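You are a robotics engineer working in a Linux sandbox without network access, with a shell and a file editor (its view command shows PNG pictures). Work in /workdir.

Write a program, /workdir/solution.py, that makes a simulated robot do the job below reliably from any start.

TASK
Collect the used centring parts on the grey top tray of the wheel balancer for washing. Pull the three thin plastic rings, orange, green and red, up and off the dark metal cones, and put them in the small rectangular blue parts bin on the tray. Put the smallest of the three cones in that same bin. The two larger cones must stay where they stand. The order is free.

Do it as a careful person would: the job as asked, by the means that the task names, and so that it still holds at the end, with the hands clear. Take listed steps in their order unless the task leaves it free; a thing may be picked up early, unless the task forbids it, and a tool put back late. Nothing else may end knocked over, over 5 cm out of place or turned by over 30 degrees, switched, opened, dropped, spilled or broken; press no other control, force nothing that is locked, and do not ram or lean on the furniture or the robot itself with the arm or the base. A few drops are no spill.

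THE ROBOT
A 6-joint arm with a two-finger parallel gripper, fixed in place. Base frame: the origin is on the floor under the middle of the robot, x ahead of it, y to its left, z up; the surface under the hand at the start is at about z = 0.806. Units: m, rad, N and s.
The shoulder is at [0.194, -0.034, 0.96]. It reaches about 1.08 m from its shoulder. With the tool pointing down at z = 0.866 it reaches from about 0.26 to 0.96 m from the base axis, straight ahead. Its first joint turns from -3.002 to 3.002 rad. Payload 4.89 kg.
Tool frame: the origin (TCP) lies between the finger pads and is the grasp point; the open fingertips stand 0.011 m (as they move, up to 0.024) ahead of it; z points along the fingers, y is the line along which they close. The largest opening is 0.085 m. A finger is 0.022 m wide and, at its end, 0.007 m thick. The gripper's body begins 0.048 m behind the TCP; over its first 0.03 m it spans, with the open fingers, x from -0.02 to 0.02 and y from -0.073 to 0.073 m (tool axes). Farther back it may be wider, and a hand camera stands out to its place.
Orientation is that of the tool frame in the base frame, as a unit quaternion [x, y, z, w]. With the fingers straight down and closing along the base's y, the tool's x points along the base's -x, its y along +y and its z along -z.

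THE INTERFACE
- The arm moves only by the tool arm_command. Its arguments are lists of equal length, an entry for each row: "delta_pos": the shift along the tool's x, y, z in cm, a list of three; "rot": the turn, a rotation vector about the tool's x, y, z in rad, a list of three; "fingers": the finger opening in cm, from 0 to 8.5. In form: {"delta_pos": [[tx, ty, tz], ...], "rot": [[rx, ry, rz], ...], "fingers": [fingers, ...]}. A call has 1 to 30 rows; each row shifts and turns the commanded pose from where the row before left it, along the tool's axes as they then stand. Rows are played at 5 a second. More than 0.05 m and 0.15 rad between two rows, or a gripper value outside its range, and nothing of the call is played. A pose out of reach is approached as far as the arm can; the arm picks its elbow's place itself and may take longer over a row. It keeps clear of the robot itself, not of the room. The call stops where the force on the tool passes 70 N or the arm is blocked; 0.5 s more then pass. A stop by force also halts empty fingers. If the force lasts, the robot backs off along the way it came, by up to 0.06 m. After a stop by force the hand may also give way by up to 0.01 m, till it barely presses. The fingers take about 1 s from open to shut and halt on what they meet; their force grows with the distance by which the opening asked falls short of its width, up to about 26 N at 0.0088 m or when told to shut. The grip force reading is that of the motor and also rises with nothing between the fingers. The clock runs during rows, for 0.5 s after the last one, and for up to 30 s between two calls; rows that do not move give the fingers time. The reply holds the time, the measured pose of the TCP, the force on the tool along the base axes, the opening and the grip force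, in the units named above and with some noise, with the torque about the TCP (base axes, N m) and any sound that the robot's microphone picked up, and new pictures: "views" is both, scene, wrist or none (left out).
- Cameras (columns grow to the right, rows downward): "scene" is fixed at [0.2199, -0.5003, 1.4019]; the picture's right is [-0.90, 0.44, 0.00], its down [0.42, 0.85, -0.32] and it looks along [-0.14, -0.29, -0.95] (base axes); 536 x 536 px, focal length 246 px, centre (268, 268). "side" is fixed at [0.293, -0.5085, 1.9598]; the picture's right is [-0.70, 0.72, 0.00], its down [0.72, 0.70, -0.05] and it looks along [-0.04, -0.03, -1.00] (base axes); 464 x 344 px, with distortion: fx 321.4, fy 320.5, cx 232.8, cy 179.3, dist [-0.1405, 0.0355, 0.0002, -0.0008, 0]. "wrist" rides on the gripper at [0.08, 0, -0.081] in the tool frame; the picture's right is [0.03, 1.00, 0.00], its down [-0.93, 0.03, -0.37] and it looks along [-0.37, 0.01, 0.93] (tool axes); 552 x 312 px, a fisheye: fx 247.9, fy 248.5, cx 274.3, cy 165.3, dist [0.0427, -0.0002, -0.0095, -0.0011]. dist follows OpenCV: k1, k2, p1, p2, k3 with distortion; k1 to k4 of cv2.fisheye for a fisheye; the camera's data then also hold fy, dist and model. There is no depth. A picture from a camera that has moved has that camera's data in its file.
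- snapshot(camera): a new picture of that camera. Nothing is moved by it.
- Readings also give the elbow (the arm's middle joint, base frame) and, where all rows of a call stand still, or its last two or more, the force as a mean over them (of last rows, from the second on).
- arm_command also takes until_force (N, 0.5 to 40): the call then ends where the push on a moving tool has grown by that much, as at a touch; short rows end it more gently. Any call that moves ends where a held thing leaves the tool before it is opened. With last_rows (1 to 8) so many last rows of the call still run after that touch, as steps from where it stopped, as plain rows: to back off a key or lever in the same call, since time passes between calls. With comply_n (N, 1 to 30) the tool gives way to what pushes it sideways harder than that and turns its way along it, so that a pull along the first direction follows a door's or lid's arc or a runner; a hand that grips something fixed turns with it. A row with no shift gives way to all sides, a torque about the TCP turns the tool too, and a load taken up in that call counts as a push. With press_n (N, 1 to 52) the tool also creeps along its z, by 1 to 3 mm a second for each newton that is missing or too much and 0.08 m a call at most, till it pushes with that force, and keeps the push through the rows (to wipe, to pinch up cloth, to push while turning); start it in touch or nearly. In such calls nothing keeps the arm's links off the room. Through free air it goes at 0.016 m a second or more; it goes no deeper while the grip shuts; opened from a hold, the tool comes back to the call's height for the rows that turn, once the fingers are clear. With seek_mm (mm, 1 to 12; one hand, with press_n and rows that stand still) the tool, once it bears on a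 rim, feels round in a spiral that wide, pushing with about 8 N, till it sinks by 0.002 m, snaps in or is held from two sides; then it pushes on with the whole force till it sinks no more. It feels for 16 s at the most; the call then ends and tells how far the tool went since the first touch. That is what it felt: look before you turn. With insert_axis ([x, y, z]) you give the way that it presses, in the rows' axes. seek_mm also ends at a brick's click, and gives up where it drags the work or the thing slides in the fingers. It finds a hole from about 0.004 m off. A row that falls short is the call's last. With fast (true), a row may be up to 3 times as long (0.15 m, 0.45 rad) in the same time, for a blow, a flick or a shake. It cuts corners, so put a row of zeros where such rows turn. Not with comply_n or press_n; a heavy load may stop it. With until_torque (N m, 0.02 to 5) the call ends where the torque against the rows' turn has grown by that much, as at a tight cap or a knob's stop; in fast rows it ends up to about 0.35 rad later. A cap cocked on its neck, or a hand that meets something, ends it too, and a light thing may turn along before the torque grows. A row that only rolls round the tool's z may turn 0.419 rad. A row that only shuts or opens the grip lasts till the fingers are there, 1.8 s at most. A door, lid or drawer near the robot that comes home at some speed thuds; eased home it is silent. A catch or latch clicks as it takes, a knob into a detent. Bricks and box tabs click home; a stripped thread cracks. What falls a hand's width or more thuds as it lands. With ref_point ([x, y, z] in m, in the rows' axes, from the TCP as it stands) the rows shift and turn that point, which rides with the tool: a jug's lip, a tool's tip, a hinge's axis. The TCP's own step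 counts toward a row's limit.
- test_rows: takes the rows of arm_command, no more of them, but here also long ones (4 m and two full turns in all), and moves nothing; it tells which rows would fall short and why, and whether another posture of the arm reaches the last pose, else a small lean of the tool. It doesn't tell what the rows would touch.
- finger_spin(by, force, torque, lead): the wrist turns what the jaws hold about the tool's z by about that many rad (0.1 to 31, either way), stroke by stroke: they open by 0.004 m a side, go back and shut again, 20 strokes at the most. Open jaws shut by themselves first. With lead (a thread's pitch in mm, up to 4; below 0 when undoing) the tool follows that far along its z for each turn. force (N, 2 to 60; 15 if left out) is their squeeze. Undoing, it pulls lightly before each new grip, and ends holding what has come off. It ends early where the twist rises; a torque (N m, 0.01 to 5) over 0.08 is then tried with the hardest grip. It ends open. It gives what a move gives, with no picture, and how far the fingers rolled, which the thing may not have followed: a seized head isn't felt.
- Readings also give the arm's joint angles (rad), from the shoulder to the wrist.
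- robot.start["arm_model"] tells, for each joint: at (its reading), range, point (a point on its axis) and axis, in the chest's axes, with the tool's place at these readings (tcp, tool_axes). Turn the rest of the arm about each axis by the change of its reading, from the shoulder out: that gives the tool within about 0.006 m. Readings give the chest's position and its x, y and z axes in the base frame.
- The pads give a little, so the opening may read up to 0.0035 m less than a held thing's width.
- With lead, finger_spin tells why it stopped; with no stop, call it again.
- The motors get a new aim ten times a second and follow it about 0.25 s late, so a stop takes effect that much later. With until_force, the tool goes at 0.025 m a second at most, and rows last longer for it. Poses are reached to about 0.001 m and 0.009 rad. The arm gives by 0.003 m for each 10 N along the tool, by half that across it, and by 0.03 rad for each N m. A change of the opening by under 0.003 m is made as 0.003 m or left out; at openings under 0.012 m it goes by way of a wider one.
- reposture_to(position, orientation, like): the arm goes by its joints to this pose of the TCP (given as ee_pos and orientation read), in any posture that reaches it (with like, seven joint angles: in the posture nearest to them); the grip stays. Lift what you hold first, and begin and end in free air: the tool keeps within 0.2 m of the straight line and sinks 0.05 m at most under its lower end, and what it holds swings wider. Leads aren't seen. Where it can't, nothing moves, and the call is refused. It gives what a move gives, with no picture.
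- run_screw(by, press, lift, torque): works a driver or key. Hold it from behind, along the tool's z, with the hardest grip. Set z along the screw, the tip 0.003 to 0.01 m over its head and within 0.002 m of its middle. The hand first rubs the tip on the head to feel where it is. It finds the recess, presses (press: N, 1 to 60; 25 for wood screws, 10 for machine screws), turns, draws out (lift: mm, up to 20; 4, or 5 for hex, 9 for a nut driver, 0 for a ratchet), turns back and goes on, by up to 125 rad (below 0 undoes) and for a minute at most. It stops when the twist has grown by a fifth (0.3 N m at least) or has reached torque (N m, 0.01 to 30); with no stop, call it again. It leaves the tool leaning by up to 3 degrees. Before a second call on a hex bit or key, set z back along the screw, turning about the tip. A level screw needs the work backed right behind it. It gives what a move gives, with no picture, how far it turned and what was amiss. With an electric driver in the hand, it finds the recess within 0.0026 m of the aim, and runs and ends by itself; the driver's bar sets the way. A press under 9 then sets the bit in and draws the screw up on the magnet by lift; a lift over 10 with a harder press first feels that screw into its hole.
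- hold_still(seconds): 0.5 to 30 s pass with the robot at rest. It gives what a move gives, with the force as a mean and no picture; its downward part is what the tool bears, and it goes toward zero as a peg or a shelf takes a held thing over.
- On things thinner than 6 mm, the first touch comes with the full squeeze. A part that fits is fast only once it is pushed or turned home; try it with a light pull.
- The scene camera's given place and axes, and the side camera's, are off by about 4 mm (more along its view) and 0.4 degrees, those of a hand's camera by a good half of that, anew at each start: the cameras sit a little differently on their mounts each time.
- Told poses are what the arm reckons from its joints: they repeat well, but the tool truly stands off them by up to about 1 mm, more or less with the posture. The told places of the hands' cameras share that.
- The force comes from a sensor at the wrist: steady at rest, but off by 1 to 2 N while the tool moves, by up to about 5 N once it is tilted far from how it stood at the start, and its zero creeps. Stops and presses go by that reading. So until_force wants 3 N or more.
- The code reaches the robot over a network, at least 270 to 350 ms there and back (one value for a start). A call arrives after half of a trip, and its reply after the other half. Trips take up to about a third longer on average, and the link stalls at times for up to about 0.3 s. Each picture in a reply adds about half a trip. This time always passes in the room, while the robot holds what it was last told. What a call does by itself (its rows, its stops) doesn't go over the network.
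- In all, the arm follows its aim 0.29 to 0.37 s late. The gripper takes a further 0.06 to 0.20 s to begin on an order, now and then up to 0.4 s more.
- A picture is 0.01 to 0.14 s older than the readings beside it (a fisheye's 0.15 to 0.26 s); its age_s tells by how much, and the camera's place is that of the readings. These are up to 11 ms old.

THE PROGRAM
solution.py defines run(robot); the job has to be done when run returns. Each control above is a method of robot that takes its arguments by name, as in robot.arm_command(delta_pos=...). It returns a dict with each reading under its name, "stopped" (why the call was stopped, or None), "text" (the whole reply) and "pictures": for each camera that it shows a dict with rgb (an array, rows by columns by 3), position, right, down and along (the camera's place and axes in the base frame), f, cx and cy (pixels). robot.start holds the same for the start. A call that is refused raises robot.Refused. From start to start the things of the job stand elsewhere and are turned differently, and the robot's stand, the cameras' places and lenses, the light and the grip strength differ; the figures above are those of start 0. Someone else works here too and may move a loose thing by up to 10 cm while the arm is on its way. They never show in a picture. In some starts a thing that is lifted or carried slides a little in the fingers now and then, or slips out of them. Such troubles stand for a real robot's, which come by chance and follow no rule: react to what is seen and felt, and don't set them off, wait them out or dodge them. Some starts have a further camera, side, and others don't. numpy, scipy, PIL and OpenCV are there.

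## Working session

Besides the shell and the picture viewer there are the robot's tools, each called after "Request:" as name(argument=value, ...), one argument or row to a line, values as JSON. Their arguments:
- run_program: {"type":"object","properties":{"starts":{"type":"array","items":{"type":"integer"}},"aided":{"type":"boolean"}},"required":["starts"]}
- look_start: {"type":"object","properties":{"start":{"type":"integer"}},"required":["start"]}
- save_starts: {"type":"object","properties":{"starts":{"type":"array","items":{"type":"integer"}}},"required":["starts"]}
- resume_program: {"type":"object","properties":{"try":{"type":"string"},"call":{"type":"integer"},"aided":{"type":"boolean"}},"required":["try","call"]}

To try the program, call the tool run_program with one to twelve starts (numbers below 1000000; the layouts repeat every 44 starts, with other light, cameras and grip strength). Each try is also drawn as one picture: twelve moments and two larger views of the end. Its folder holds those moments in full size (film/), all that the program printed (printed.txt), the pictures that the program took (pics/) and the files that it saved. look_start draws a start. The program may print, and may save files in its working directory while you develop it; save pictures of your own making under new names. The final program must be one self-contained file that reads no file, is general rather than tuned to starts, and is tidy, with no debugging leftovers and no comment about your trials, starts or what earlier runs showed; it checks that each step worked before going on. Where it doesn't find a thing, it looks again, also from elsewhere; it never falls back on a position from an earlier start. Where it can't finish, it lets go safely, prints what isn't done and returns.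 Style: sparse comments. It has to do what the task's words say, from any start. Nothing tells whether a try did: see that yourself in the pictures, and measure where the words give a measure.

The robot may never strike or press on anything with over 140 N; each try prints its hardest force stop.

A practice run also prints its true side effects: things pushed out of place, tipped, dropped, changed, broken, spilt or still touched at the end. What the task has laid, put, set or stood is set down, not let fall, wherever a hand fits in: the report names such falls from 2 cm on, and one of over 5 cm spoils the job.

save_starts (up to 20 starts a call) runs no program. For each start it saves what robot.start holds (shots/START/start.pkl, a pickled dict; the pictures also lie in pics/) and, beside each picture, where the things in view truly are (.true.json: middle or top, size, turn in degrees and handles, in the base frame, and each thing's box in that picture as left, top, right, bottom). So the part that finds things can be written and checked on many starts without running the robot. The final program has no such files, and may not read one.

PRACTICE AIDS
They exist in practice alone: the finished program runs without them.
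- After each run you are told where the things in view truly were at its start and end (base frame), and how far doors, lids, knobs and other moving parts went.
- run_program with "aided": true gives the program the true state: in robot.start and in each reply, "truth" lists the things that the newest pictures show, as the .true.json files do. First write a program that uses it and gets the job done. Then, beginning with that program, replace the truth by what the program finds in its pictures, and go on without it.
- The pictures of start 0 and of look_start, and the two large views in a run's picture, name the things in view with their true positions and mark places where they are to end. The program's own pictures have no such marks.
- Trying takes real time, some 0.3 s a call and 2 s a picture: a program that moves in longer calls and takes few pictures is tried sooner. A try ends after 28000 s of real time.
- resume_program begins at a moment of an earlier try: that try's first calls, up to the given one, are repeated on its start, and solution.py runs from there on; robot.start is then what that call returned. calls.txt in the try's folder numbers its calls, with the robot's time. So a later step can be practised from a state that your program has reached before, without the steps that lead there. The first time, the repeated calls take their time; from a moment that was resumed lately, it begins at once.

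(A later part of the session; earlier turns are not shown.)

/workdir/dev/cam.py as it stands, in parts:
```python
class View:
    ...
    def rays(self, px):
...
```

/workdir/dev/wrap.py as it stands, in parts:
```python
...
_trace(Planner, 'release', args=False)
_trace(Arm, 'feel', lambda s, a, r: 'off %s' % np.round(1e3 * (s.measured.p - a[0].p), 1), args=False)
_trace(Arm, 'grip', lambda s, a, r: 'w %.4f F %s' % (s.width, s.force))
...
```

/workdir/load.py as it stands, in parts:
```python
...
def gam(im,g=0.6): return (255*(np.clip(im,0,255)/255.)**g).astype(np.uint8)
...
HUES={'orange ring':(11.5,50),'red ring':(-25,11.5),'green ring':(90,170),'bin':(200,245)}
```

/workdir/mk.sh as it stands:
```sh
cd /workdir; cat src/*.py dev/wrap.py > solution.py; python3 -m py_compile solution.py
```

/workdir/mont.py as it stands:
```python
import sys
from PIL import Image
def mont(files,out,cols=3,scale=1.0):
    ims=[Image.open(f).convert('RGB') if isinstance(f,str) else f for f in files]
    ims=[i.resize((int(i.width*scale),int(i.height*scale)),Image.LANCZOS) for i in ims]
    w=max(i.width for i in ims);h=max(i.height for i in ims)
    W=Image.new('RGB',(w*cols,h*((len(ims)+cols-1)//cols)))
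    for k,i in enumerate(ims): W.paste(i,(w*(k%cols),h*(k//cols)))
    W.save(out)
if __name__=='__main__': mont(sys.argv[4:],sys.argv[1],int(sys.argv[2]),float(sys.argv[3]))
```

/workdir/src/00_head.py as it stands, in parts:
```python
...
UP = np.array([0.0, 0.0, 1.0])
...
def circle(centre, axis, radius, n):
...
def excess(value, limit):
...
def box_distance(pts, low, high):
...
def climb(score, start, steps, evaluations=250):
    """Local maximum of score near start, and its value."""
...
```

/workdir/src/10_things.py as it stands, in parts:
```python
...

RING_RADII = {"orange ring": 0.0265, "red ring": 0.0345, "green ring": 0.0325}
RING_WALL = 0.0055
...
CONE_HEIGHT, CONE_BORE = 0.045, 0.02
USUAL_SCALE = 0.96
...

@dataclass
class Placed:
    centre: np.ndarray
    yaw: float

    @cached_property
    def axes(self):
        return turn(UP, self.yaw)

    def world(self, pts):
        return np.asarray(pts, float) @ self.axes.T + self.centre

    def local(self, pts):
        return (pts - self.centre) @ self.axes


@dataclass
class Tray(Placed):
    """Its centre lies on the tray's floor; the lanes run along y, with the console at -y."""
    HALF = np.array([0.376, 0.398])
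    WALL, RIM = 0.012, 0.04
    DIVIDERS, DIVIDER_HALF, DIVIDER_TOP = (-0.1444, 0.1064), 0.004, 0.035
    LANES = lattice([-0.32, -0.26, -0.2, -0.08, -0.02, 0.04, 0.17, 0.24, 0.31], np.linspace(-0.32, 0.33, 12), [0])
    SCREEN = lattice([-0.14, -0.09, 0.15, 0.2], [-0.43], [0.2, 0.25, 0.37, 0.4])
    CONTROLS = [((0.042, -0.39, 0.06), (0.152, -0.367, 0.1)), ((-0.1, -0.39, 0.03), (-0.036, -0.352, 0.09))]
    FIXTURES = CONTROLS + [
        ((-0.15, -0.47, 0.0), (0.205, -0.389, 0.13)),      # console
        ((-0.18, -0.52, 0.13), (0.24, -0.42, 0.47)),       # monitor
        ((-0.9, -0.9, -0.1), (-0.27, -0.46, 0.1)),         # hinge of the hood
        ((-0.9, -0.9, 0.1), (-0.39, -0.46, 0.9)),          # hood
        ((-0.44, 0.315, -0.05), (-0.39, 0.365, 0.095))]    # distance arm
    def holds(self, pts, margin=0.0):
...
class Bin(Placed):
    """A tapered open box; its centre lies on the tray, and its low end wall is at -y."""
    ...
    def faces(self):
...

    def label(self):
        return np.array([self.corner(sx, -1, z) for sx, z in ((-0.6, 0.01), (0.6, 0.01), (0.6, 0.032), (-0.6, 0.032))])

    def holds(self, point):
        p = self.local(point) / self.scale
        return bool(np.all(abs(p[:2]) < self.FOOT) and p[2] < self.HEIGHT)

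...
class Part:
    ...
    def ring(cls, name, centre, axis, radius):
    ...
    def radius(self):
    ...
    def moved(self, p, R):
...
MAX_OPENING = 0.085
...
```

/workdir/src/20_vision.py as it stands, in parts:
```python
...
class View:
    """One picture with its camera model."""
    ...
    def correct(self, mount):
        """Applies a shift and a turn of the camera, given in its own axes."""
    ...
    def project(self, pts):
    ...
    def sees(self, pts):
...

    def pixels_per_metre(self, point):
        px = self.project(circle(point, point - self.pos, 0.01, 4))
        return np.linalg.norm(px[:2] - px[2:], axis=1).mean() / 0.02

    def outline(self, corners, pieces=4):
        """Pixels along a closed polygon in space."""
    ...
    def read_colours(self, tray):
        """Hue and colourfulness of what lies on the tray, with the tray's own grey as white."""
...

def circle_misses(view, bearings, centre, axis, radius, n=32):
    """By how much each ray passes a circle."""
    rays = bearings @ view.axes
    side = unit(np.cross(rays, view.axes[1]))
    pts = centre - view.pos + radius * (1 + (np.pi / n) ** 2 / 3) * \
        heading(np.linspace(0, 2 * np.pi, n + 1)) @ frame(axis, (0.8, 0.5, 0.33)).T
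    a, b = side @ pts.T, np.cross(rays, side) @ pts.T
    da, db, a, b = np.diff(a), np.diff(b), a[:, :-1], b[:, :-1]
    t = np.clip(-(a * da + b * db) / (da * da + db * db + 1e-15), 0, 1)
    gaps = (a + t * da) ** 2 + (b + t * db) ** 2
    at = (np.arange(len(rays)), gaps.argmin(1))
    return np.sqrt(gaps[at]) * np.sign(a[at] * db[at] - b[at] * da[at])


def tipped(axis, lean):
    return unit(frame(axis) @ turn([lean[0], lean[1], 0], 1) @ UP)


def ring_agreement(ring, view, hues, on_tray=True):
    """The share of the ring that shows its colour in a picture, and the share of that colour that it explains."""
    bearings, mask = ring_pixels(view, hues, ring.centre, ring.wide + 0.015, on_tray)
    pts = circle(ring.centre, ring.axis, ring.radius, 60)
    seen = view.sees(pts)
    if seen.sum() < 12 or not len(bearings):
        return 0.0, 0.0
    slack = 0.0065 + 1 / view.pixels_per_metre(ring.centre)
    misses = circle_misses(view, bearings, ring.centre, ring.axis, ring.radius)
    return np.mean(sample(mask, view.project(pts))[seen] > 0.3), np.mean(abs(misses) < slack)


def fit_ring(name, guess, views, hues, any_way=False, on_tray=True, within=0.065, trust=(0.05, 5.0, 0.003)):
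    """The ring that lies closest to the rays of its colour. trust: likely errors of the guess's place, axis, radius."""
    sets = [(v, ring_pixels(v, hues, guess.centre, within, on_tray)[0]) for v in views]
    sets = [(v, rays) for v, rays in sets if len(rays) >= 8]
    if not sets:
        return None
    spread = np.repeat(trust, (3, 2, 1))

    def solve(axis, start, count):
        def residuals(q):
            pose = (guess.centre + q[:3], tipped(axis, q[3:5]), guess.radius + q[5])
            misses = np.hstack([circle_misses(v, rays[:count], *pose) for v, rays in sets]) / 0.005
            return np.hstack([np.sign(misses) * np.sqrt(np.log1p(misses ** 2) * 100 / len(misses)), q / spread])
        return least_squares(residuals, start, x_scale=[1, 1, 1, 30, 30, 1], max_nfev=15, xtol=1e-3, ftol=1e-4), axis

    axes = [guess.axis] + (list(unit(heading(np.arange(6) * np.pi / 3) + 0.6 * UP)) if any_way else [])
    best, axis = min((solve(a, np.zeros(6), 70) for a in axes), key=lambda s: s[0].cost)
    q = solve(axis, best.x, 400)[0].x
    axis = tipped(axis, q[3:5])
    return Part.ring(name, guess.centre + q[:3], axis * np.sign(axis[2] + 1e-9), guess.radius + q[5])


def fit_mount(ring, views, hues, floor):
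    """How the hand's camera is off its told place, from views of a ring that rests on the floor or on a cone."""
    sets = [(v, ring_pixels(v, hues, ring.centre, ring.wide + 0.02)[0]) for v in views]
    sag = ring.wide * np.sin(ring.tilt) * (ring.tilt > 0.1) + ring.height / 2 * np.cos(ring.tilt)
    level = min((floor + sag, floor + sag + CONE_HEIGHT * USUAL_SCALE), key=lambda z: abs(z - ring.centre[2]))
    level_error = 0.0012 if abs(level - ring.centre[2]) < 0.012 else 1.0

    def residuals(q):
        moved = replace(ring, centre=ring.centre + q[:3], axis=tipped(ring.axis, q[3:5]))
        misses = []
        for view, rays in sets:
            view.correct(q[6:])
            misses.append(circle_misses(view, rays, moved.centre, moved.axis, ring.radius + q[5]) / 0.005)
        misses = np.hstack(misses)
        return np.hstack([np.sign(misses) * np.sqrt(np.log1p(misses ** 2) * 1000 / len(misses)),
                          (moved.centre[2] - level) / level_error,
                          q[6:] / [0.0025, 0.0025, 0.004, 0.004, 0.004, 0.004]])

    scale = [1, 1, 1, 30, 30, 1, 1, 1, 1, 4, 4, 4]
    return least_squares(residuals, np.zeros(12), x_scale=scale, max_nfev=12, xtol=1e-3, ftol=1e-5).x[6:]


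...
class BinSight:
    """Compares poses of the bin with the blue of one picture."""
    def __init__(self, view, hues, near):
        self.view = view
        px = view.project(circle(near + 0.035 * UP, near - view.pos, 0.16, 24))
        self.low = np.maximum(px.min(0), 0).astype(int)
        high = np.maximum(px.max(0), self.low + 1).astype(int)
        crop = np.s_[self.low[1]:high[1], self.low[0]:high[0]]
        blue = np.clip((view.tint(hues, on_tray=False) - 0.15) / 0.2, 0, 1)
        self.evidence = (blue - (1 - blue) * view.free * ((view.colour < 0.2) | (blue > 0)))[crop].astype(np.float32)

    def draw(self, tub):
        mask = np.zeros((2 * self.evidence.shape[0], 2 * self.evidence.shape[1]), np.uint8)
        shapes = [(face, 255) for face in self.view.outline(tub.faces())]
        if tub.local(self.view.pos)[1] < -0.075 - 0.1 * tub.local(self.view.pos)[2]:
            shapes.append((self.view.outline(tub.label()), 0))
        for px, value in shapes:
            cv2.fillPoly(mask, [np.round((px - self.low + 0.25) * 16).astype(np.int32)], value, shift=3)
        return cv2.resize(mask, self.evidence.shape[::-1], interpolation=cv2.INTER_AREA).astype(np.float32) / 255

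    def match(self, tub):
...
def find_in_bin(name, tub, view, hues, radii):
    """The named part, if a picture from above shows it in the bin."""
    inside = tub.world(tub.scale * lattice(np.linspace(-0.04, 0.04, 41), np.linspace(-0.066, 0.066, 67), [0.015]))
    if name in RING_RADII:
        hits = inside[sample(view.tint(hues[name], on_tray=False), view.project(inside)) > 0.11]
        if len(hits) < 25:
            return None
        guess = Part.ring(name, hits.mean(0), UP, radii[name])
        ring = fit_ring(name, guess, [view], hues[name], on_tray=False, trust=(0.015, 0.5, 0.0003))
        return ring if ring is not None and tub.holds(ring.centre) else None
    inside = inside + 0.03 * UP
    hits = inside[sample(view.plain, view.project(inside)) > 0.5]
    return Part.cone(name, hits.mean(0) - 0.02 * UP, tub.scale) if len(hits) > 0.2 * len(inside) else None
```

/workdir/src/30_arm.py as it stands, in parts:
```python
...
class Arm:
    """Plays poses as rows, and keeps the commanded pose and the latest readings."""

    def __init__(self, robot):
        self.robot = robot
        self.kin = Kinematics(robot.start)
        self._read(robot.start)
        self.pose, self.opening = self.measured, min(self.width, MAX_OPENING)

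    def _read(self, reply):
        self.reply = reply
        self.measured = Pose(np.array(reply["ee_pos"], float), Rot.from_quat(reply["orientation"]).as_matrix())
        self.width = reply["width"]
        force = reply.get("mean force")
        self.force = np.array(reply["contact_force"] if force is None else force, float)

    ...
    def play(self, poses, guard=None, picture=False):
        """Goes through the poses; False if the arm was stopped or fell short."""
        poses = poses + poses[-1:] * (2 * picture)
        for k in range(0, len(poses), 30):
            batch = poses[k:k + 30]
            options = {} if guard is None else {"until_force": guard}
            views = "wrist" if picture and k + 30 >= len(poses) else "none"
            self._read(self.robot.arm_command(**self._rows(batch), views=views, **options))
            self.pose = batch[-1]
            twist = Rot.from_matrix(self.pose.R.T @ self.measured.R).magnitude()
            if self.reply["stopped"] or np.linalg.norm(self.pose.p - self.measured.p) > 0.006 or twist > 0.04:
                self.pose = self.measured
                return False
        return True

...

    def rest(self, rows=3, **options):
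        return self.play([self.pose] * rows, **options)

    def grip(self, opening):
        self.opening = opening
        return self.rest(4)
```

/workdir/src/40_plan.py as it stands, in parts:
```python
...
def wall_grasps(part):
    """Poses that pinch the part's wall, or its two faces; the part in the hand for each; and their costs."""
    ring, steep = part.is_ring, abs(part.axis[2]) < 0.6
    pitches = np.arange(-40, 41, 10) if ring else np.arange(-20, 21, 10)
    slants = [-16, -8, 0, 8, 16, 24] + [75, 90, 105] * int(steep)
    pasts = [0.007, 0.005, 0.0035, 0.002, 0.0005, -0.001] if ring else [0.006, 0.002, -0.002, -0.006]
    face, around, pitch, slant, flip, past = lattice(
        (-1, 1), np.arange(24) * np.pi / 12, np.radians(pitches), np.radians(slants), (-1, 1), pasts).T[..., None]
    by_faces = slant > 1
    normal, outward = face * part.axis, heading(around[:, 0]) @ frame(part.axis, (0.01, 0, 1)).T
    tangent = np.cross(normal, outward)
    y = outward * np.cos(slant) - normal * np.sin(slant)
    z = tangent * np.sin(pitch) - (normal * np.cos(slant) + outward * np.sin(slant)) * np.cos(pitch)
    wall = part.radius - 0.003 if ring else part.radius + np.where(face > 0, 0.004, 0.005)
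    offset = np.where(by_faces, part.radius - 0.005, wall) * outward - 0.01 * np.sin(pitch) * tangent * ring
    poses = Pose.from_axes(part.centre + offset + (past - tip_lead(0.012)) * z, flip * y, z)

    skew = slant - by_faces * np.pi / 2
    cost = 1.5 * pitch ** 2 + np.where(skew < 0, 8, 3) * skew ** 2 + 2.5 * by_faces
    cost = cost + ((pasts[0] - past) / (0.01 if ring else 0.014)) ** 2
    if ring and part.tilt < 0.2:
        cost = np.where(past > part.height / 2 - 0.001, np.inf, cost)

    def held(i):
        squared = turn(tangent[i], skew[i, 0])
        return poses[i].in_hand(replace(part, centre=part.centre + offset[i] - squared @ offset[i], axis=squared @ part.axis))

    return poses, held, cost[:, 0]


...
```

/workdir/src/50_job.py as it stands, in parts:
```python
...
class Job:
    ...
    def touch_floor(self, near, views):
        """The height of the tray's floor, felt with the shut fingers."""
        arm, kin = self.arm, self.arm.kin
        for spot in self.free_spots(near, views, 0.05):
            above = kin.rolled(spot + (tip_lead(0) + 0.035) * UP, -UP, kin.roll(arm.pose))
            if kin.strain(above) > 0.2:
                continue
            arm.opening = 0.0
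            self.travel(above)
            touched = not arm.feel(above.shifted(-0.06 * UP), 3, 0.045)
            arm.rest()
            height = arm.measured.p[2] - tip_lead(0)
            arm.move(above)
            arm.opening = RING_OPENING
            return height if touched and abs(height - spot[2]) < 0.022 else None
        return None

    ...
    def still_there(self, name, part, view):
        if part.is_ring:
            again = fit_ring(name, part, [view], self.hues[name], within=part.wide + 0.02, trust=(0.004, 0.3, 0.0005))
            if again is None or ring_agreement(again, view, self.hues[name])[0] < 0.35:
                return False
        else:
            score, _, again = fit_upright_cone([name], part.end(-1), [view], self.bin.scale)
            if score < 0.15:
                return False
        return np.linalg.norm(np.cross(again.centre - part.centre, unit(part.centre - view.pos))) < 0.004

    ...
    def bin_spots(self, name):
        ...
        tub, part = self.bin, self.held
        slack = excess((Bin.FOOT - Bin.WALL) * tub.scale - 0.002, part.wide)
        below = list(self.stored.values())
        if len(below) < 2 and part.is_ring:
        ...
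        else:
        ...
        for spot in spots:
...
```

View /workdir/pics/m.png

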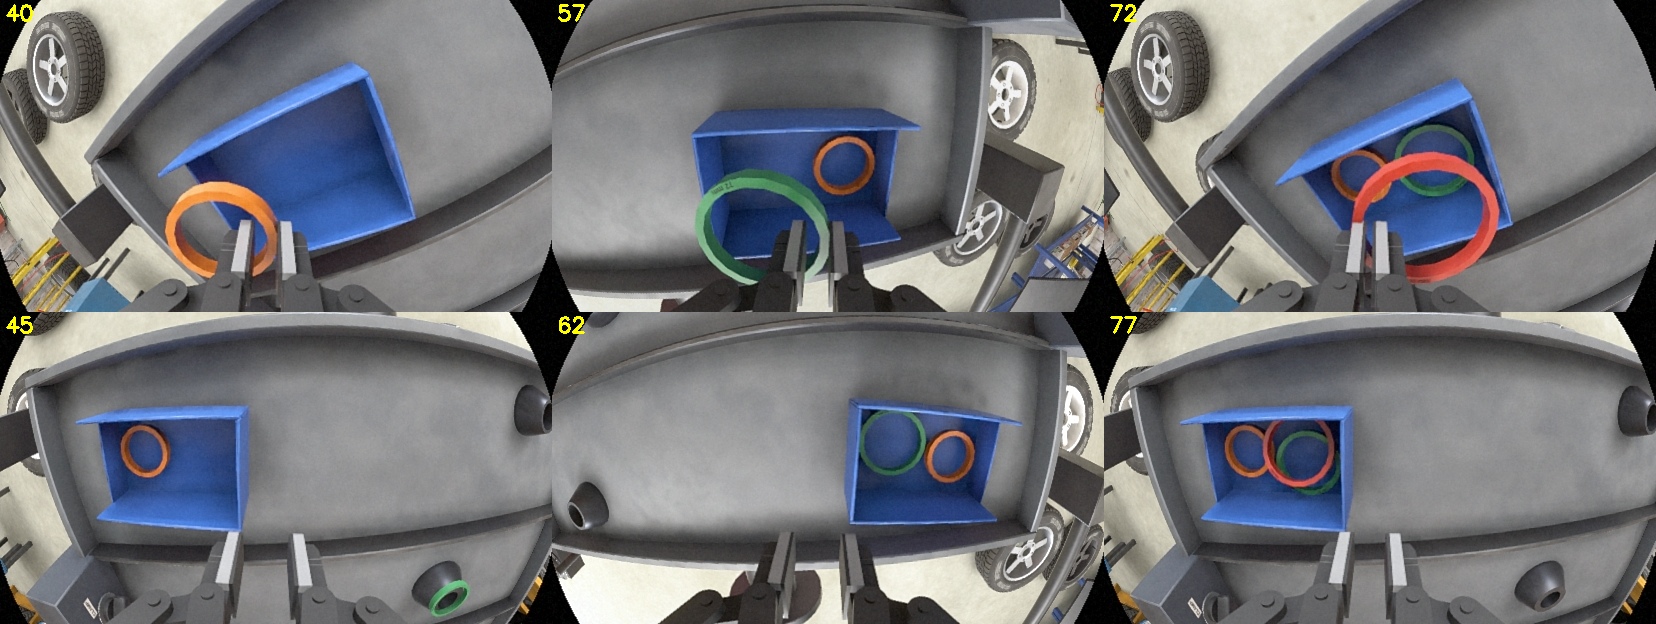

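```bash
cd /workdir && python3 - <<'E'
s=open('src/20_vision.py').read()
s=s.replace('''def circle_misses(view, bearings, centre, axis, radius, n=32):
    """By how much each ray passes a circle."""''','''def circle_misses(view, bearings, centre, axis, radius, n=32):
    """By what angle each ray passes a circle."""''')
s=s.replace("return np.sqrt(gaps[at]) * np.sign(a[at] * db[at] - b[at] * da[at])","return np.sqrt(gaps[at]) * np.sign(a[at] * db[at] - b[at] * da[at]) / view.range_to(centre)")
s=s.replace('''    def pixels_per_metre(self, point):
        px = self.project(circle(point, point - self.pos, 0.01, 4))
        return np.linalg.norm(px[:2] - px[2:], axis=1).mean() / 0.02
''','''    def range_to(self, point):
        return np.linalg.norm(point - self.pos)
''')
s=s.replace("slack = 0.0065 + 1 / view.pixels_per_metre(ring.centre)","slack = 0.0065 / view.range_to(ring.centre) + 1 / view.f[0]")
s=s.replace('''trust=(0.05, 5.0, 0.003)):
    """The ring that lies closest to the rays of its colour. trust: likely errors of the guess's place, axis, radius."""''','''trust=(0.05, 0.03, 3, 0.003)):
    """The ring closest to the rays of its colour. trust: likely errors of the guess's place, height, axis, radius."""''')
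s=s.replace("np.repeat(trust, (3, 2, 1))","np.repeat(trust, (2, 1, 2, 1))")
s=s.replace("misses = np.hstack([circle_misses(v, rays[:count], *pose) for v, rays in sets]) / 0.005","misses = np.hstack([circle_misses(v, rays[:count], *pose) * v.range_to(guess.centre) for v, rays in sets])")
s=s.replace("return np.hstack([np.sign(misses) * np.sqrt(np.log1p(misses ** 2) * 100 / len(misses)), q / spread])","return np.hstack([softened(misses, 100), q / spread])")
s=s.replace("misses.append(circle_misses(view, rays, moved.centre, moved.axis, ring.radius + q[5]) / 0.005)\n        misses = np.hstack(misses)","misses.append(circle_misses(view, rays, moved.centre, moved.axis, ring.radius + q[5]) * view.range_to(ring.centre))")
s=s.replace('''np.hstack([np.sign(misses) * np.sqrt(np.log1p(misses ** 2) * 1000 / len(misses)),
                          (moved''','''np.hstack([softened(np.hstack(misses), 1000), (moved''')
s=s.replace('''def tipped(''','''def softened(misses, weight):
    """Residuals in which stray pixels count for little."""
    return np.sign(misses) * np.sqrt(np.log1p((misses / 0.005) ** 2) * weight / len(misses))


def tipped(''')
s=s.replace('''    sag = ring.wide * np.sin(ring.tilt) * (ring.tilt > 0.1) + ring.height / 2 * np.cos(ring.tilt)
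    level = min((floor + sag, floor + sag + CONE_HEIGHT * USUAL_SCALE), key=lambda z: abs(z - ring.centre[2]))
    level_error = 0.0012 if abs(level - ring.centre[2]) < 0.012 else 1.0
''','''    flat = ring.tilt < 0.08
    lowest = floor + ring.height / 2 * np.cos(ring.tilt) + (0 if flat else ring.bore * np.sin(ring.tilt))
    level = min((lowest, lowest + flat * CONE_HEIGHT * USUAL_SCALE), key=lambda z: abs(z - ring.centre[2]))
    level_error = 1.0 if abs(level - ring.centre[2]) > 0.012 else 0.001 if flat else 0.004
''')
s=s.replace('''        self.evidence = (blue - (1 - blue) * view.free * ((view.colour < 0.2) | (blue > 0)))[crop].astype(np.float32)
''','''        enclosed = cv2.morphologyEx((blue > 0.3).astype(np.uint8), cv2.MORPH_CLOSE, np.ones((3, 3)))
        cv2.fillPoly(enclosed, cv2.findContours(enclosed, cv2.RETR_EXTERNAL, cv2.CHAIN_APPROX_SIMPLE)[0], 1)
        against = view.free * ((view.colour < 0.2) | (blue > 0)) * (1 - cv2.erode(enclosed, np.ones((3, 3))))
        self.evidence = (blue - (1 - blue) * against)[crop].astype(np.float32)
''')
s=s.replace('''        shapes = [(face, 255) for face in self.view.outline(tub.faces())]
        if tub.local(self.view.pos)[1] < -0.075 - 0.1 * tub.local(self.view.pos)[2]:
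            shapes.append((self.view.outline(tub.label()), 0))
        for px, value in shapes:
            cv2.fillPoly(mask, [np.round((px - self.low + 0.25) * 16).astype(np.int32)], value, shift=3)
''','''        for px in self.view.outline(tub.faces()):
            cv2.fillPoly(mask, [np.round((px - self.low + 0.25) * 16).astype(np.int32)], 255, shift=3)
''')
s=s.replace("trust=(0.015, 0.5, 0.0003)","trust=(0.03, 0.003, 0.1, 0.0003)")
open('src/20_vision.py','w').write(s)
s=open('src/10_things.py').read()
a=s.index("    def label(self)"); b=s.index("    def holds(self, point)")
s=s[:a]+s[b:]
open('src/10_things.py','w').write(s)
s=open('src/50_job.py').read()
s=s.replace("trust=(0.004, 0.3,","trust=(0.004, 0.003, 0.3,")
open('src/50_job.py','w').write(s)
E
cat >> load.py <<'E'
import re
def runlog(d):
    L=pickle.load(open(d+'/log.pkl','rb')); by={r['n']:r for r in L}
    t=[l for l in open(d+'/trace.txt') if ' calibrate ' in l][0]
    a=re.findall(r'array\(\[([^\]]*)\]',t); mount=np.array(eval(a[0]))/1e3
    tray=Tray(np.array(eval(a[1])),float(re.search(r'yaw=np.float64\(([^)]*)',t).group(1)))
    def V(n):
        v=View(by[n],'wrist'); v.correct(mount); v.read_colours(tray); v.n=n; return v
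    return by,V,tray,mount
E
cat > t_bin.py <<'E'
from load import *
by,V,tray,mount=runlog('runs/009_start0')
c=np.array([0.209,-0.936,0.806])
vs=[V(n) for n,r in by.items() if n and 'wrist' in (r.get('pictures') or {})]
vs=[v for v in vs if v.sees(Bin(c,0).faces()).mean()>0.7 and v.range_to(c)<0.5]
print([v.n for v in vs])
S=[BinSight(v,HUES['bin'],c) for v in vs]; W=[np.maximum(s.evidence,0).sum() for s in S]
def build(q):
    b=Bin(c+[q[0],q[1],0],q[2],0.937); b.FOOT=q[3:5]; b.MOUTH=q[5:7]; b.HEIGHT=q[7]; b.LOW_END=q[8]; return b
sc=lambda q: np.mean([s.match(build(q))/w for s,w in zip(S,W)])
q=np.array([0,0,0,*Bin.FOOT,*Bin.MOUTH,Bin.HEIGHT,Bin.LOW_END]); print(sc(q))
for k in range(3):
    q,val=climb(sc,q,[.001,.001,.01]+[.002]*6,600); print(q,val)
print(np.array([s.match(build(q))/w for s,w in zip(S,W)]))
ims=[]
for v,s in list(zip(vs,S))[:12]:
    im=cv2.resize(gam(v.rgb,0.8),None,fx=2,fy=2)
    for px in v.outline(build(q).faces()): cv2.polylines(im,[(2*px+0.5).astype(np.int32)],True,(255,255,0),1)
    x,y=(2*v.project(c+0.04*UP)).astype(int); im=np.pad(im,((300,300),(300,300),(0,0)))[y+130:y+470,x+70:x+530]
    ims.append(Image.fromarray(im))
mont(ims,'pics/m.png',4,0.9)
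E
python3 t_bin.py
```

```text
[10, 27, 29, 40, 45, 57, 62, 72, 77, 86, 91, 92, 93, 94, 95, 96, 99, 100, 102, 103, 105]
0.8811056
[-0.0002 -0.0005 -0.0037  0.0522  0.0803  0.0523  0.0801  0.0769  0.0391] 0.950658917427063
[-0.0003 -0.0005 -0.0002  0.0524  0.0802  0.0521  0.0804  0.077   0.0391] 0.9513938426971436
[-0.0003 -0.0004 -0.0003  0.0523  0.0802  0.0521  0.0803  0.077   0.0392] 0.9514994621276855
[0.9836 0.9903 0.9899 0.9794 0.9839 0.9843 0.9892 0.9635 0.9829 0.2921 0.9845 0.9825 0.9841 0.99   0.9903 0.9773 0.9829 0.9898 0.9882 0.985  0.988 ]
```

View /workdir/pics/m.png

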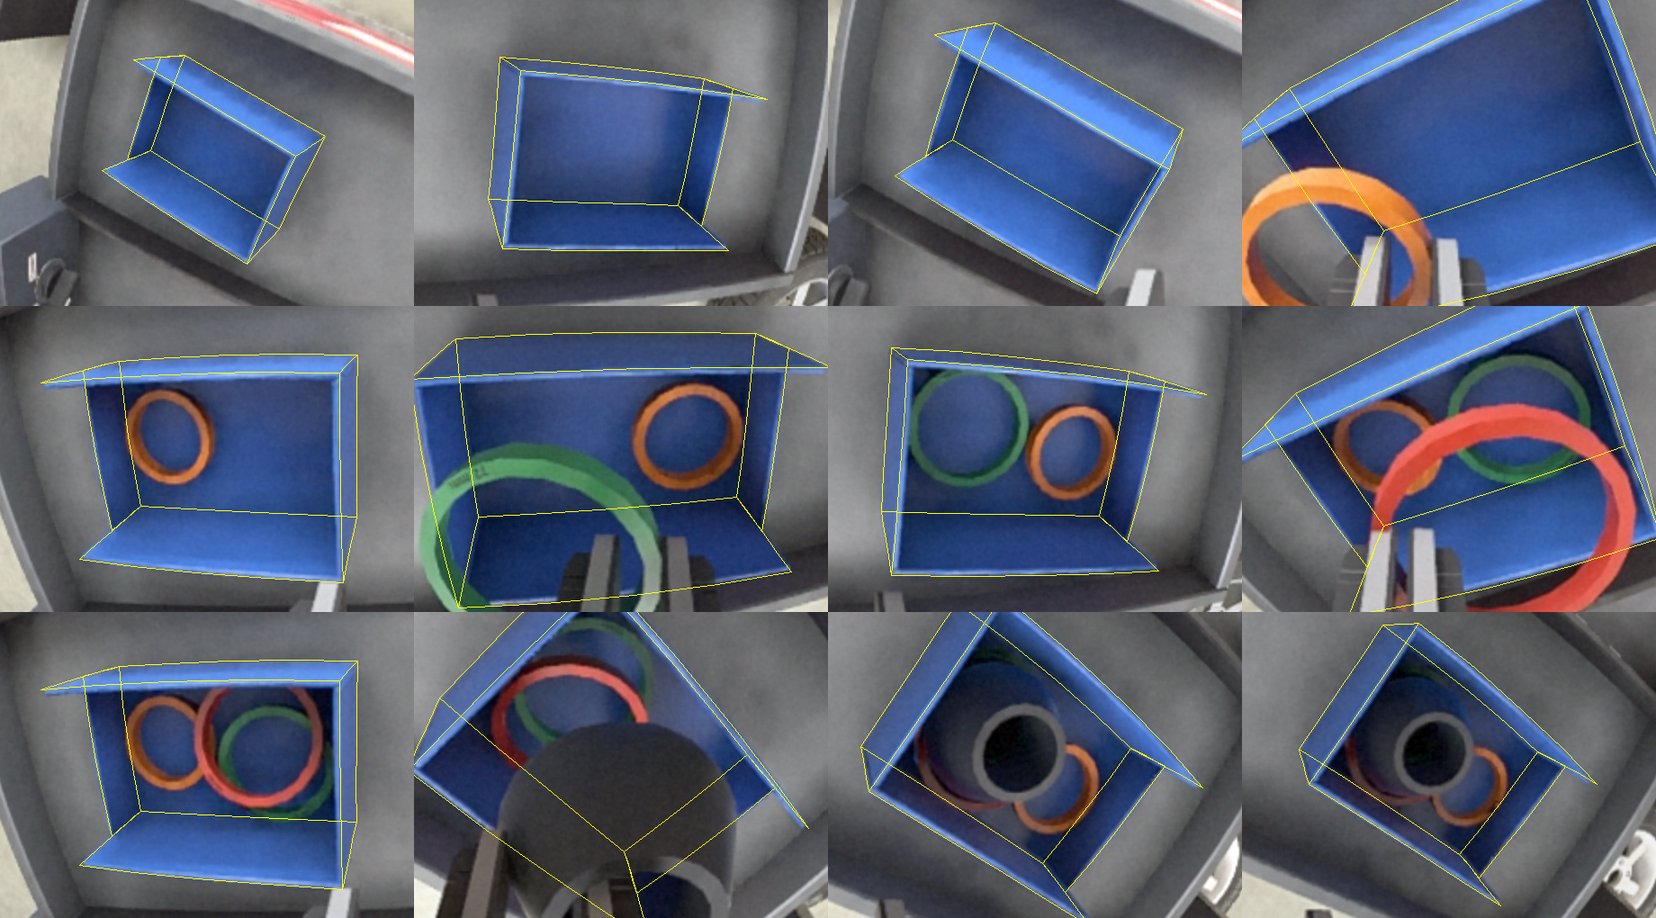

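```bash
cd /workdir && python3 - <<'E'
s=open('src/10_things.py').read()
a=s.index("@dataclass\nclass Bin"); b=s.index("@dataclass\nclass Part")
s=s[:a]+'''@dataclass
class Bin(Placed):
    """An open box; its centre lies on the tray, and its low end wall is at -y."""
    scale: float = USUAL_SCALE
    HALF = np.array([0.0523, 0.0802])
    HEIGHT, LOW_END, WALL, FLOOR = 0.0765, 0.039, 0.0032, 0.003
    extent = 0.1

    def faces(self):
        top = self.HEIGHT
        sides = [[(s, -1, 0), (s, 1, 0), (s, 1, top), (s, -1, top)] for s in (-1, 1)]
        ends = [[(-1, s, 0), (1, s, 0), (1, s, z), (-1, s, z)] for s, z in ((1, top), (-1, self.LOW_END))]
        floor = [[(-1, -1, 0), (1, -1, 0), (1, 1, 0), (-1, 1, 0)]]
        return self.world(self.scale * np.append(self.HALF, 1) * (sides + ends + floor))

    def holds(self, point):
        p = self.local(point) / self.scale
        return bool(np.all(abs(p[:2]) < self.HALF - 0.006) and p[2] < self.HEIGHT)

    def distance(self, pts):
        p = self.local(pts) / self.scale
        out = abs(p[..., :2]) - self.HALF
        through = abs(out + self.WALL / 2) - self.WALL / 2
        end_top = np.where(p[..., 1] > 0, self.HEIGHT, self.LOW_END)
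        side = np.stack([through[..., 0], out[..., 1], p[..., 2] - self.HEIGHT], -1)
        end = np.stack([out[..., 0], through[..., 1], p[..., 2] - end_top], -1)
        return self.scale * np.minimum(box_distance(side, -1, 0), box_distance(end, -1, 0))


'''+s[b:]
s=s.replace('"orange ring": 0.0265, "red ring": 0.0345, "green ring": 0.0325','"orange ring": 0.0275, "green ring": 0.033, "red ring": 0.036')
open('src/10_things.py','w').write(s)
s=open('src/20_vision.py').read()
s=s.replace("np.linspace(-0.04, 0.04, 41), np.linspace(-0.066, 0.066, 67), [0.015]","np.linspace(-0.046, 0.046, 47), np.linspace(-0.074, 0.074, 75), [0.012]")
s=s.replace("inside = inside + 0.03 * UP","inside = inside + 0.022 * UP").replace("len(hits) > 0.2 * len(inside)","len(hits) > 0.07 * len(inside)")
open('src/20_vision.py','w').write(s)
s=open('src/50_job.py').read()
s=s.replace("excess((Bin.FOOT - Bin.WALL) * tub.scale - 0.002, part.wide)","excess((Bin.HALF - Bin.WALL) * tub.scale - 0.003, part.wide)")
open('src/50_job.py','w').write(s)
s=open('src/40_plan.py').read()
s=s.replace("wall = part.radius - 0.003 if ring","wall = part.radius - 0.004 if ring")
open('src/40_plan.py','w').write(s)
s=open('src/30_arm.py').read()
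s=s.replace('''        poses = poses + poses[-1:] * (2 * picture)
''','''        poses = poses + poses[-1:] * (2 if picture else 1)
''')
s=s.replace('''            self.pose = batch[-1]
            twist = Rot.from_matrix(self.pose.R.T @ self.measured.R).magnitude()
            if self.reply["stopped"] or np.linalg.norm(self.pose.p - self.measured.p) > 0.006 or twist > 0.04:
                self.pose = self.measured
                return False
''','''            twist = Rot.from_matrix(self.pose.R.T @ batch[-1].R).magnitude()
            if self.reply["stopped"] or np.linalg.norm(self.pose.p - batch[-1].p) > 0.015 or twist > 0.06:
                return False
''')
s=s.replace("self.pose, self.opening = self.measured, min(self.width, MAX_OPENING)","self.opening = min(self.width, MAX_OPENING)")
s=s.replace("self.measured = Pose","self.pose = Pose").replace("and keeps the commanded pose and the latest readings","and keeps the latest readings")
s=s.replace("def rest(self, rows=3,","def rest(self, rows=2,").replace("return self.rest(4)","return self.rest(3)")
open('src/30_arm.py','w').write(s)
E
sed -i 's/arm\.measured/arm.pose/g' src/50_job.py dev/wrap.py; sed -i 's/s\.measured/s.pose/' dev/wrap.py; sh mk.sh
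```

```text
(no output)
```

Request:
run_program(
  starts=[1,2,3,4],
  aided=true,
)

```text
start 1: the program ran to its end; ended at 271 s after 82 calls; force stops 0; side effects: none; picture: runs/010_start1/film.png
truly, at the start (base frame, m): hub ring middle [0.464, -0.508, 0.848], turned 174.0 degrees; blue weight bin top [0.802, -0.534, 0.823], turned -49.0 degrees; hub ring middle [0.417, -0.105, 0.868], turned 161.0 degrees; hub ring middle [0.474, -0.76, 0.843], turned 6.0 degrees; blue weight bin middle [0.802, -0.534, 0.856], turned -49.0 degrees; eighty millimetre centring cone middle [0.491, -0.8, 0.841], turned -59.0 degrees; one hundred millimetre centring cone middle [0.454, -0.548, 0.841], turned 85.0 degrees; one hundred twenty millimetre centring cone middle [0.428, -0.104, 0.841], turned 54.0 degrees; wide wheel balancer start button middle [0.732, -0.048, 0.899], slid to -0.0 (shut 0.0, open 0.004); wide wheel balancer stop button middle [0.782, -0.097, 0.899], slid to -0.0 (shut 0.0, open 0.004)
truly, at the end (base frame, m): hub ring middle [0.838, -0.511, 0.827], turned 55.0 degrees; blue weight bin top [0.805, -0.53, 0.823], turned -49.0 degrees; hub ring middle [0.778, -0.549, 0.837], turned -30.0 degrees; hub ring middle [0.766, -0.546, 0.827], turned 40.0 degrees; blue weight bin middle [0.805, -0.53, 0.856], turned -49.0 degrees; eighty millimetre centring cone middle [0.783, -0.55, 0.864], turned -107.0 degrees; one hundred millimetre centring cone middle [0.454, -0.548, 0.841], turned 85.0 degrees; one hundred twenty millimetre centring cone middle [0.428, -0.104, 0.841], turned 54.0 degrees; wide wheel balancer clamp switch middle [0.871, -0.192, 0.879], turned to -0.0 degrees (shut 0.0, open 90.0)
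truly, parts that move: wide wheel balancer start button slides from 0 (shut) to 4 (open) mm: -0 at the start, -0 to -0 on the way, -0 at the end; wide wheel balancer stop button slides from 0 (shut) to 4 (open) mm: -0 at the start, -0 to -0 on the way, -0 at the end; wide wheel balancer distance arm slides from 0 (shut) to 180 (open) mm: -0 at the start, -0 to -0 on the way, -0 at the end; wide wheel balancer clamp switch turns from 0 (shut) to 90 (open) degrees: -0 at the start, -0 to -0 on the way, -0 at the end; wide wheel balancer shaft turns from 0 (shut) to 360 (open) degrees: -0 at the start, -0 to -0 on the way, -0 at the end
The three rings and the small cone are in the bin.

start 2: the program ran to its end; ended at 309 s after 113 calls; force stops 0; side effects: none; picture: runs/010_start2/film.png
truly, at the start (base frame, m): hub ring middle [0.389, -0.796, 0.844], turned 80.0 degrees; blue weight bin top [0.189, -0.923, 0.815], turned -8.0 degrees; hub ring middle [0.72, -0.502, 0.845], turned -36.0 degrees; hub ring middle [0.229, -0.532, 0.818], turned 60.0 degrees; blue weight bin middle [0.189, -0.923, 0.848], turned -8.0 degrees; eighty millimetre centring cone middle [0.271, -0.604, 0.833], turned -105.0 degrees; one hundred millimetre centring cone middle [0.394, -0.761, 0.833], turned -25.0 degrees; one hundred twenty millimetre centring cone middle [0.754, -0.526, 0.833], turned -98.0 degrees
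truly, at the end (base frame, m): hub ring middle [0.194, -0.887, 0.82], turned 81.0 degrees; blue weight bin top [0.189, -0.923, 0.815], turned -8.0 degrees; hub ring middle [0.189, -0.902, 0.831], turned 133.0 degrees; hub ring middle [0.178, -0.953, 0.82], turned 37.0 degrees; blue weight bin middle [0.189, -0.923, 0.848], turned -8.0 degrees; eighty millimetre centring cone middle [0.19, -0.903, 0.858], turned -107.0 degrees; one hundred millimetre centring cone middle [0.394, -0.761, 0.833], turned -25.0 degrees; one hundred twenty millimetre centring cone middle [0.754, -0.526, 0.833], turned -98.0 degrees; wide wheel balancer clamp switch middle [0.418, -1.06, 0.872], turned to -0.0 degrees (shut 0.0, open 90.0); wide wheel balancer stop button middle [0.548, -1.06, 0.892], slid to -0.0 (shut 0.0, open 0.004); wide wheel balancer shaft middle [-0.088, -0.73, 0.712], turned to -0.0 degrees (shut 0.0, open 360.0)
truly, parts that move: wide wheel balancer distance arm slides from 0 (shut) to 180 (open) mm: -0 at the start, -0 to -0 on the way, -0 at the end; wide wheel balancer shaft turns from 0 (shut) to 360 (open) degrees: -0 at the start, -0 to -0 on the way, -0 at the end; wide wheel balancer clamp switch turns from 0 (shut) to 90 (open) degrees: -0 at the start, -0 to -0 on the way, -0 at the end; wide wheel balancer stop button slides from 0 (shut) to 4 (open) mm: -0 at the start, -0 to -0 on the way, -0 at the end; wide wheel balancer start button slides from 0 (shut) to 4 (open) mm: -0 at the start, -0 to -0 on the way, -0 at the end
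The three rings and the small cone are in the bin.

start 3: the program ran to its end; ended at 241 s after 71 calls; force stops 0; side effects: none; picture: runs/010_start3/film.png
truly, at the start (base frame, m): hub ring middle [0.465, -0.53, 0.835], turned -45.0 degrees; blue weight bin top [0.112, -0.926, 0.808], turned 94.0 degrees; hub ring middle [0.697, -0.555, 0.853], turned 81.0 degrees; hub ring middle [0.188, -0.575, 0.81], turned 38.0 degrees; blue weight bin middle [0.112, -0.926, 0.841], turned 94.0 degrees; eighty millimetre centring cone middle [0.212, -0.501, 0.827], turned -165.0 degrees; one hundred millimetre centring cone middle [0.423, -0.57, 0.827], turned -136.0 degrees; one hundred twenty millimetre centring cone middle [0.704, -0.55, 0.827], turned -20.0 degrees; wide wheel balancer shaft middle [-0.145, -0.654, 0.705], turned to -0.0 degrees (shut 0.0, open 360.0)
truly, at the end (base frame, m): hub ring middle [0.075, -0.924, 0.813], turned 140.0 degrees; blue weight bin top [0.112, -0.925, 0.808], turned 94.0 degrees; hub ring middle [0.145, -0.93, 0.822], turned 113.0 degrees; hub ring middle [0.134, -0.942, 0.813], turned 98.0 degrees; blue weight bin middle [0.112, -0.925, 0.841], turned 94.0 degrees; eighty millimetre centring cone middle [0.149, -0.906, 0.842], turned -131.0 degrees; one hundred millimetre centring cone middle [0.423, -0.57, 0.827], turned -136.0 degrees; one hundred twenty millimetre centring cone middle [0.704, -0.55, 0.827], turned -20.0 degrees; wide wheel balancer clamp switch middle [0.301, -1.06, 0.865], turned to -0.0 degrees (shut 0.0, open 90.0); wide wheel balancer shaft middle [-0.145, -0.654, 0.705], turned to -0.0 degrees (shut 0.0, open 360.0)
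truly, parts that move: wide wheel balancer shaft turns from 0 (shut) to 360 (open) degrees: -0 at the start, -0 to -0 on the way, -0 at the end; wide wheel balancer distance arm slides from 0 (shut) to 180 (open) mm: -0 at the start, -0 to -0 on the way, -0 at the end; wide wheel balancer clamp switch turns from 0 (shut) to 90 (open) degrees: -0 at the start, -0 to -0 on the way, -0 at the end; wide wheel balancer stop button slides from 0 (shut) to 4 (open) mm: -0 at the start, -0 to -0 on the way, -0 at the end; wide wheel balancer start button slides from 0 (shut) to 4 (open) mm: -0 at the start, -0 to -0 on the way, -0 at the end
The three rings and the small cone are in the bin.

start 4: the program ran to its end; ended at 226 s after 70 calls; force stops 0; side effects: none; picture: runs/010_start4/film.png
truly, at the start (base frame, m): hub ring middle [0.412, -0.61, 0.818], turned 38.0 degrees; blue weight bin top [0.227, -0.809, 0.816], turned -169.0 degrees; hub ring middle [0.687, -0.519, 0.86], turned 120.0 degrees; hub ring middle [0.139, -0.458, 0.818], turned -177.0 degrees; blue weight bin middle [0.227, -0.809, 0.848], turned -169.0 degrees; eighty millimetre centring cone middle [0.17, -0.38, 0.834], turned 13.0 degrees; one hundred millimetre centring cone middle [0.455, -0.53, 0.834], turned -162.0 degrees; one hundred twenty millimetre centring cone middle [0.7, -0.525, 0.834], turned 17.0 degrees; wide wheel balancer shaft middle [-0.078, -0.669, 0.712], turned to -0.0 degrees (shut 0.0, open 360.0)
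truly, at the end (base frame, m): hub ring middle [0.221, -0.843, 0.82], turned -166.0 degrees; blue weight bin top [0.227, -0.809, 0.815], turned -169.0 degrees; hub ring middle [0.229, -0.834, 0.831], turned -115.0 degrees; hub ring middle [0.231, -0.765, 0.82], turned 86.0 degrees; blue weight bin middle [0.227, -0.809, 0.848], turned -169.0 degrees; eighty millimetre centring cone middle [0.231, -0.831, 0.857], turned 98.0 degrees; one hundred millimetre centring cone middle [0.455, -0.53, 0.834], turned -162.0 degrees; one hundred twenty millimetre centring cone middle [0.699, -0.525, 0.834], turned 17.0 degrees; wide wheel balancer clamp switch middle [0.399, -1.04, 0.872], turned to -0.0 degrees (shut 0.0, open 90.0); wide wheel balancer stop button middle [0.529, -1.051, 0.892], slid to -0.0 (shut 0.0, open 0.004); wide wheel balancer shaft middle [-0.078, -0.669, 0.712], turned to -0.0 degrees (shut 0.0, open 360.0)
truly, parts that move: wide wheel balancer shaft turns from 0 (shut) to 360 (open) degrees: -0 at the start, -0 to -0 on the way, -0 at the end; wide wheel balancer distance arm slides from 0 (shut) to 180 (open) mm: -0 at the start, -0 to -0 on the way, -0 at the end; wide wheel balancer clamp switch turns from 0 (shut) to 90 (open) degrees: -0 at the start, -0 to -0 on the way, -0 at the end; wide wheel balancer stop button slides from 0 (shut) to 4 (open) mm: -0 at the start, -0 to -0 on the way, -0 at the end; wide wheel balancer start button slides from 0 (shut) to 4 (open) mm: -0 at the start, -0 to -0 on the way, -0 at the end
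The three rings and the small cone are in the bin.
```

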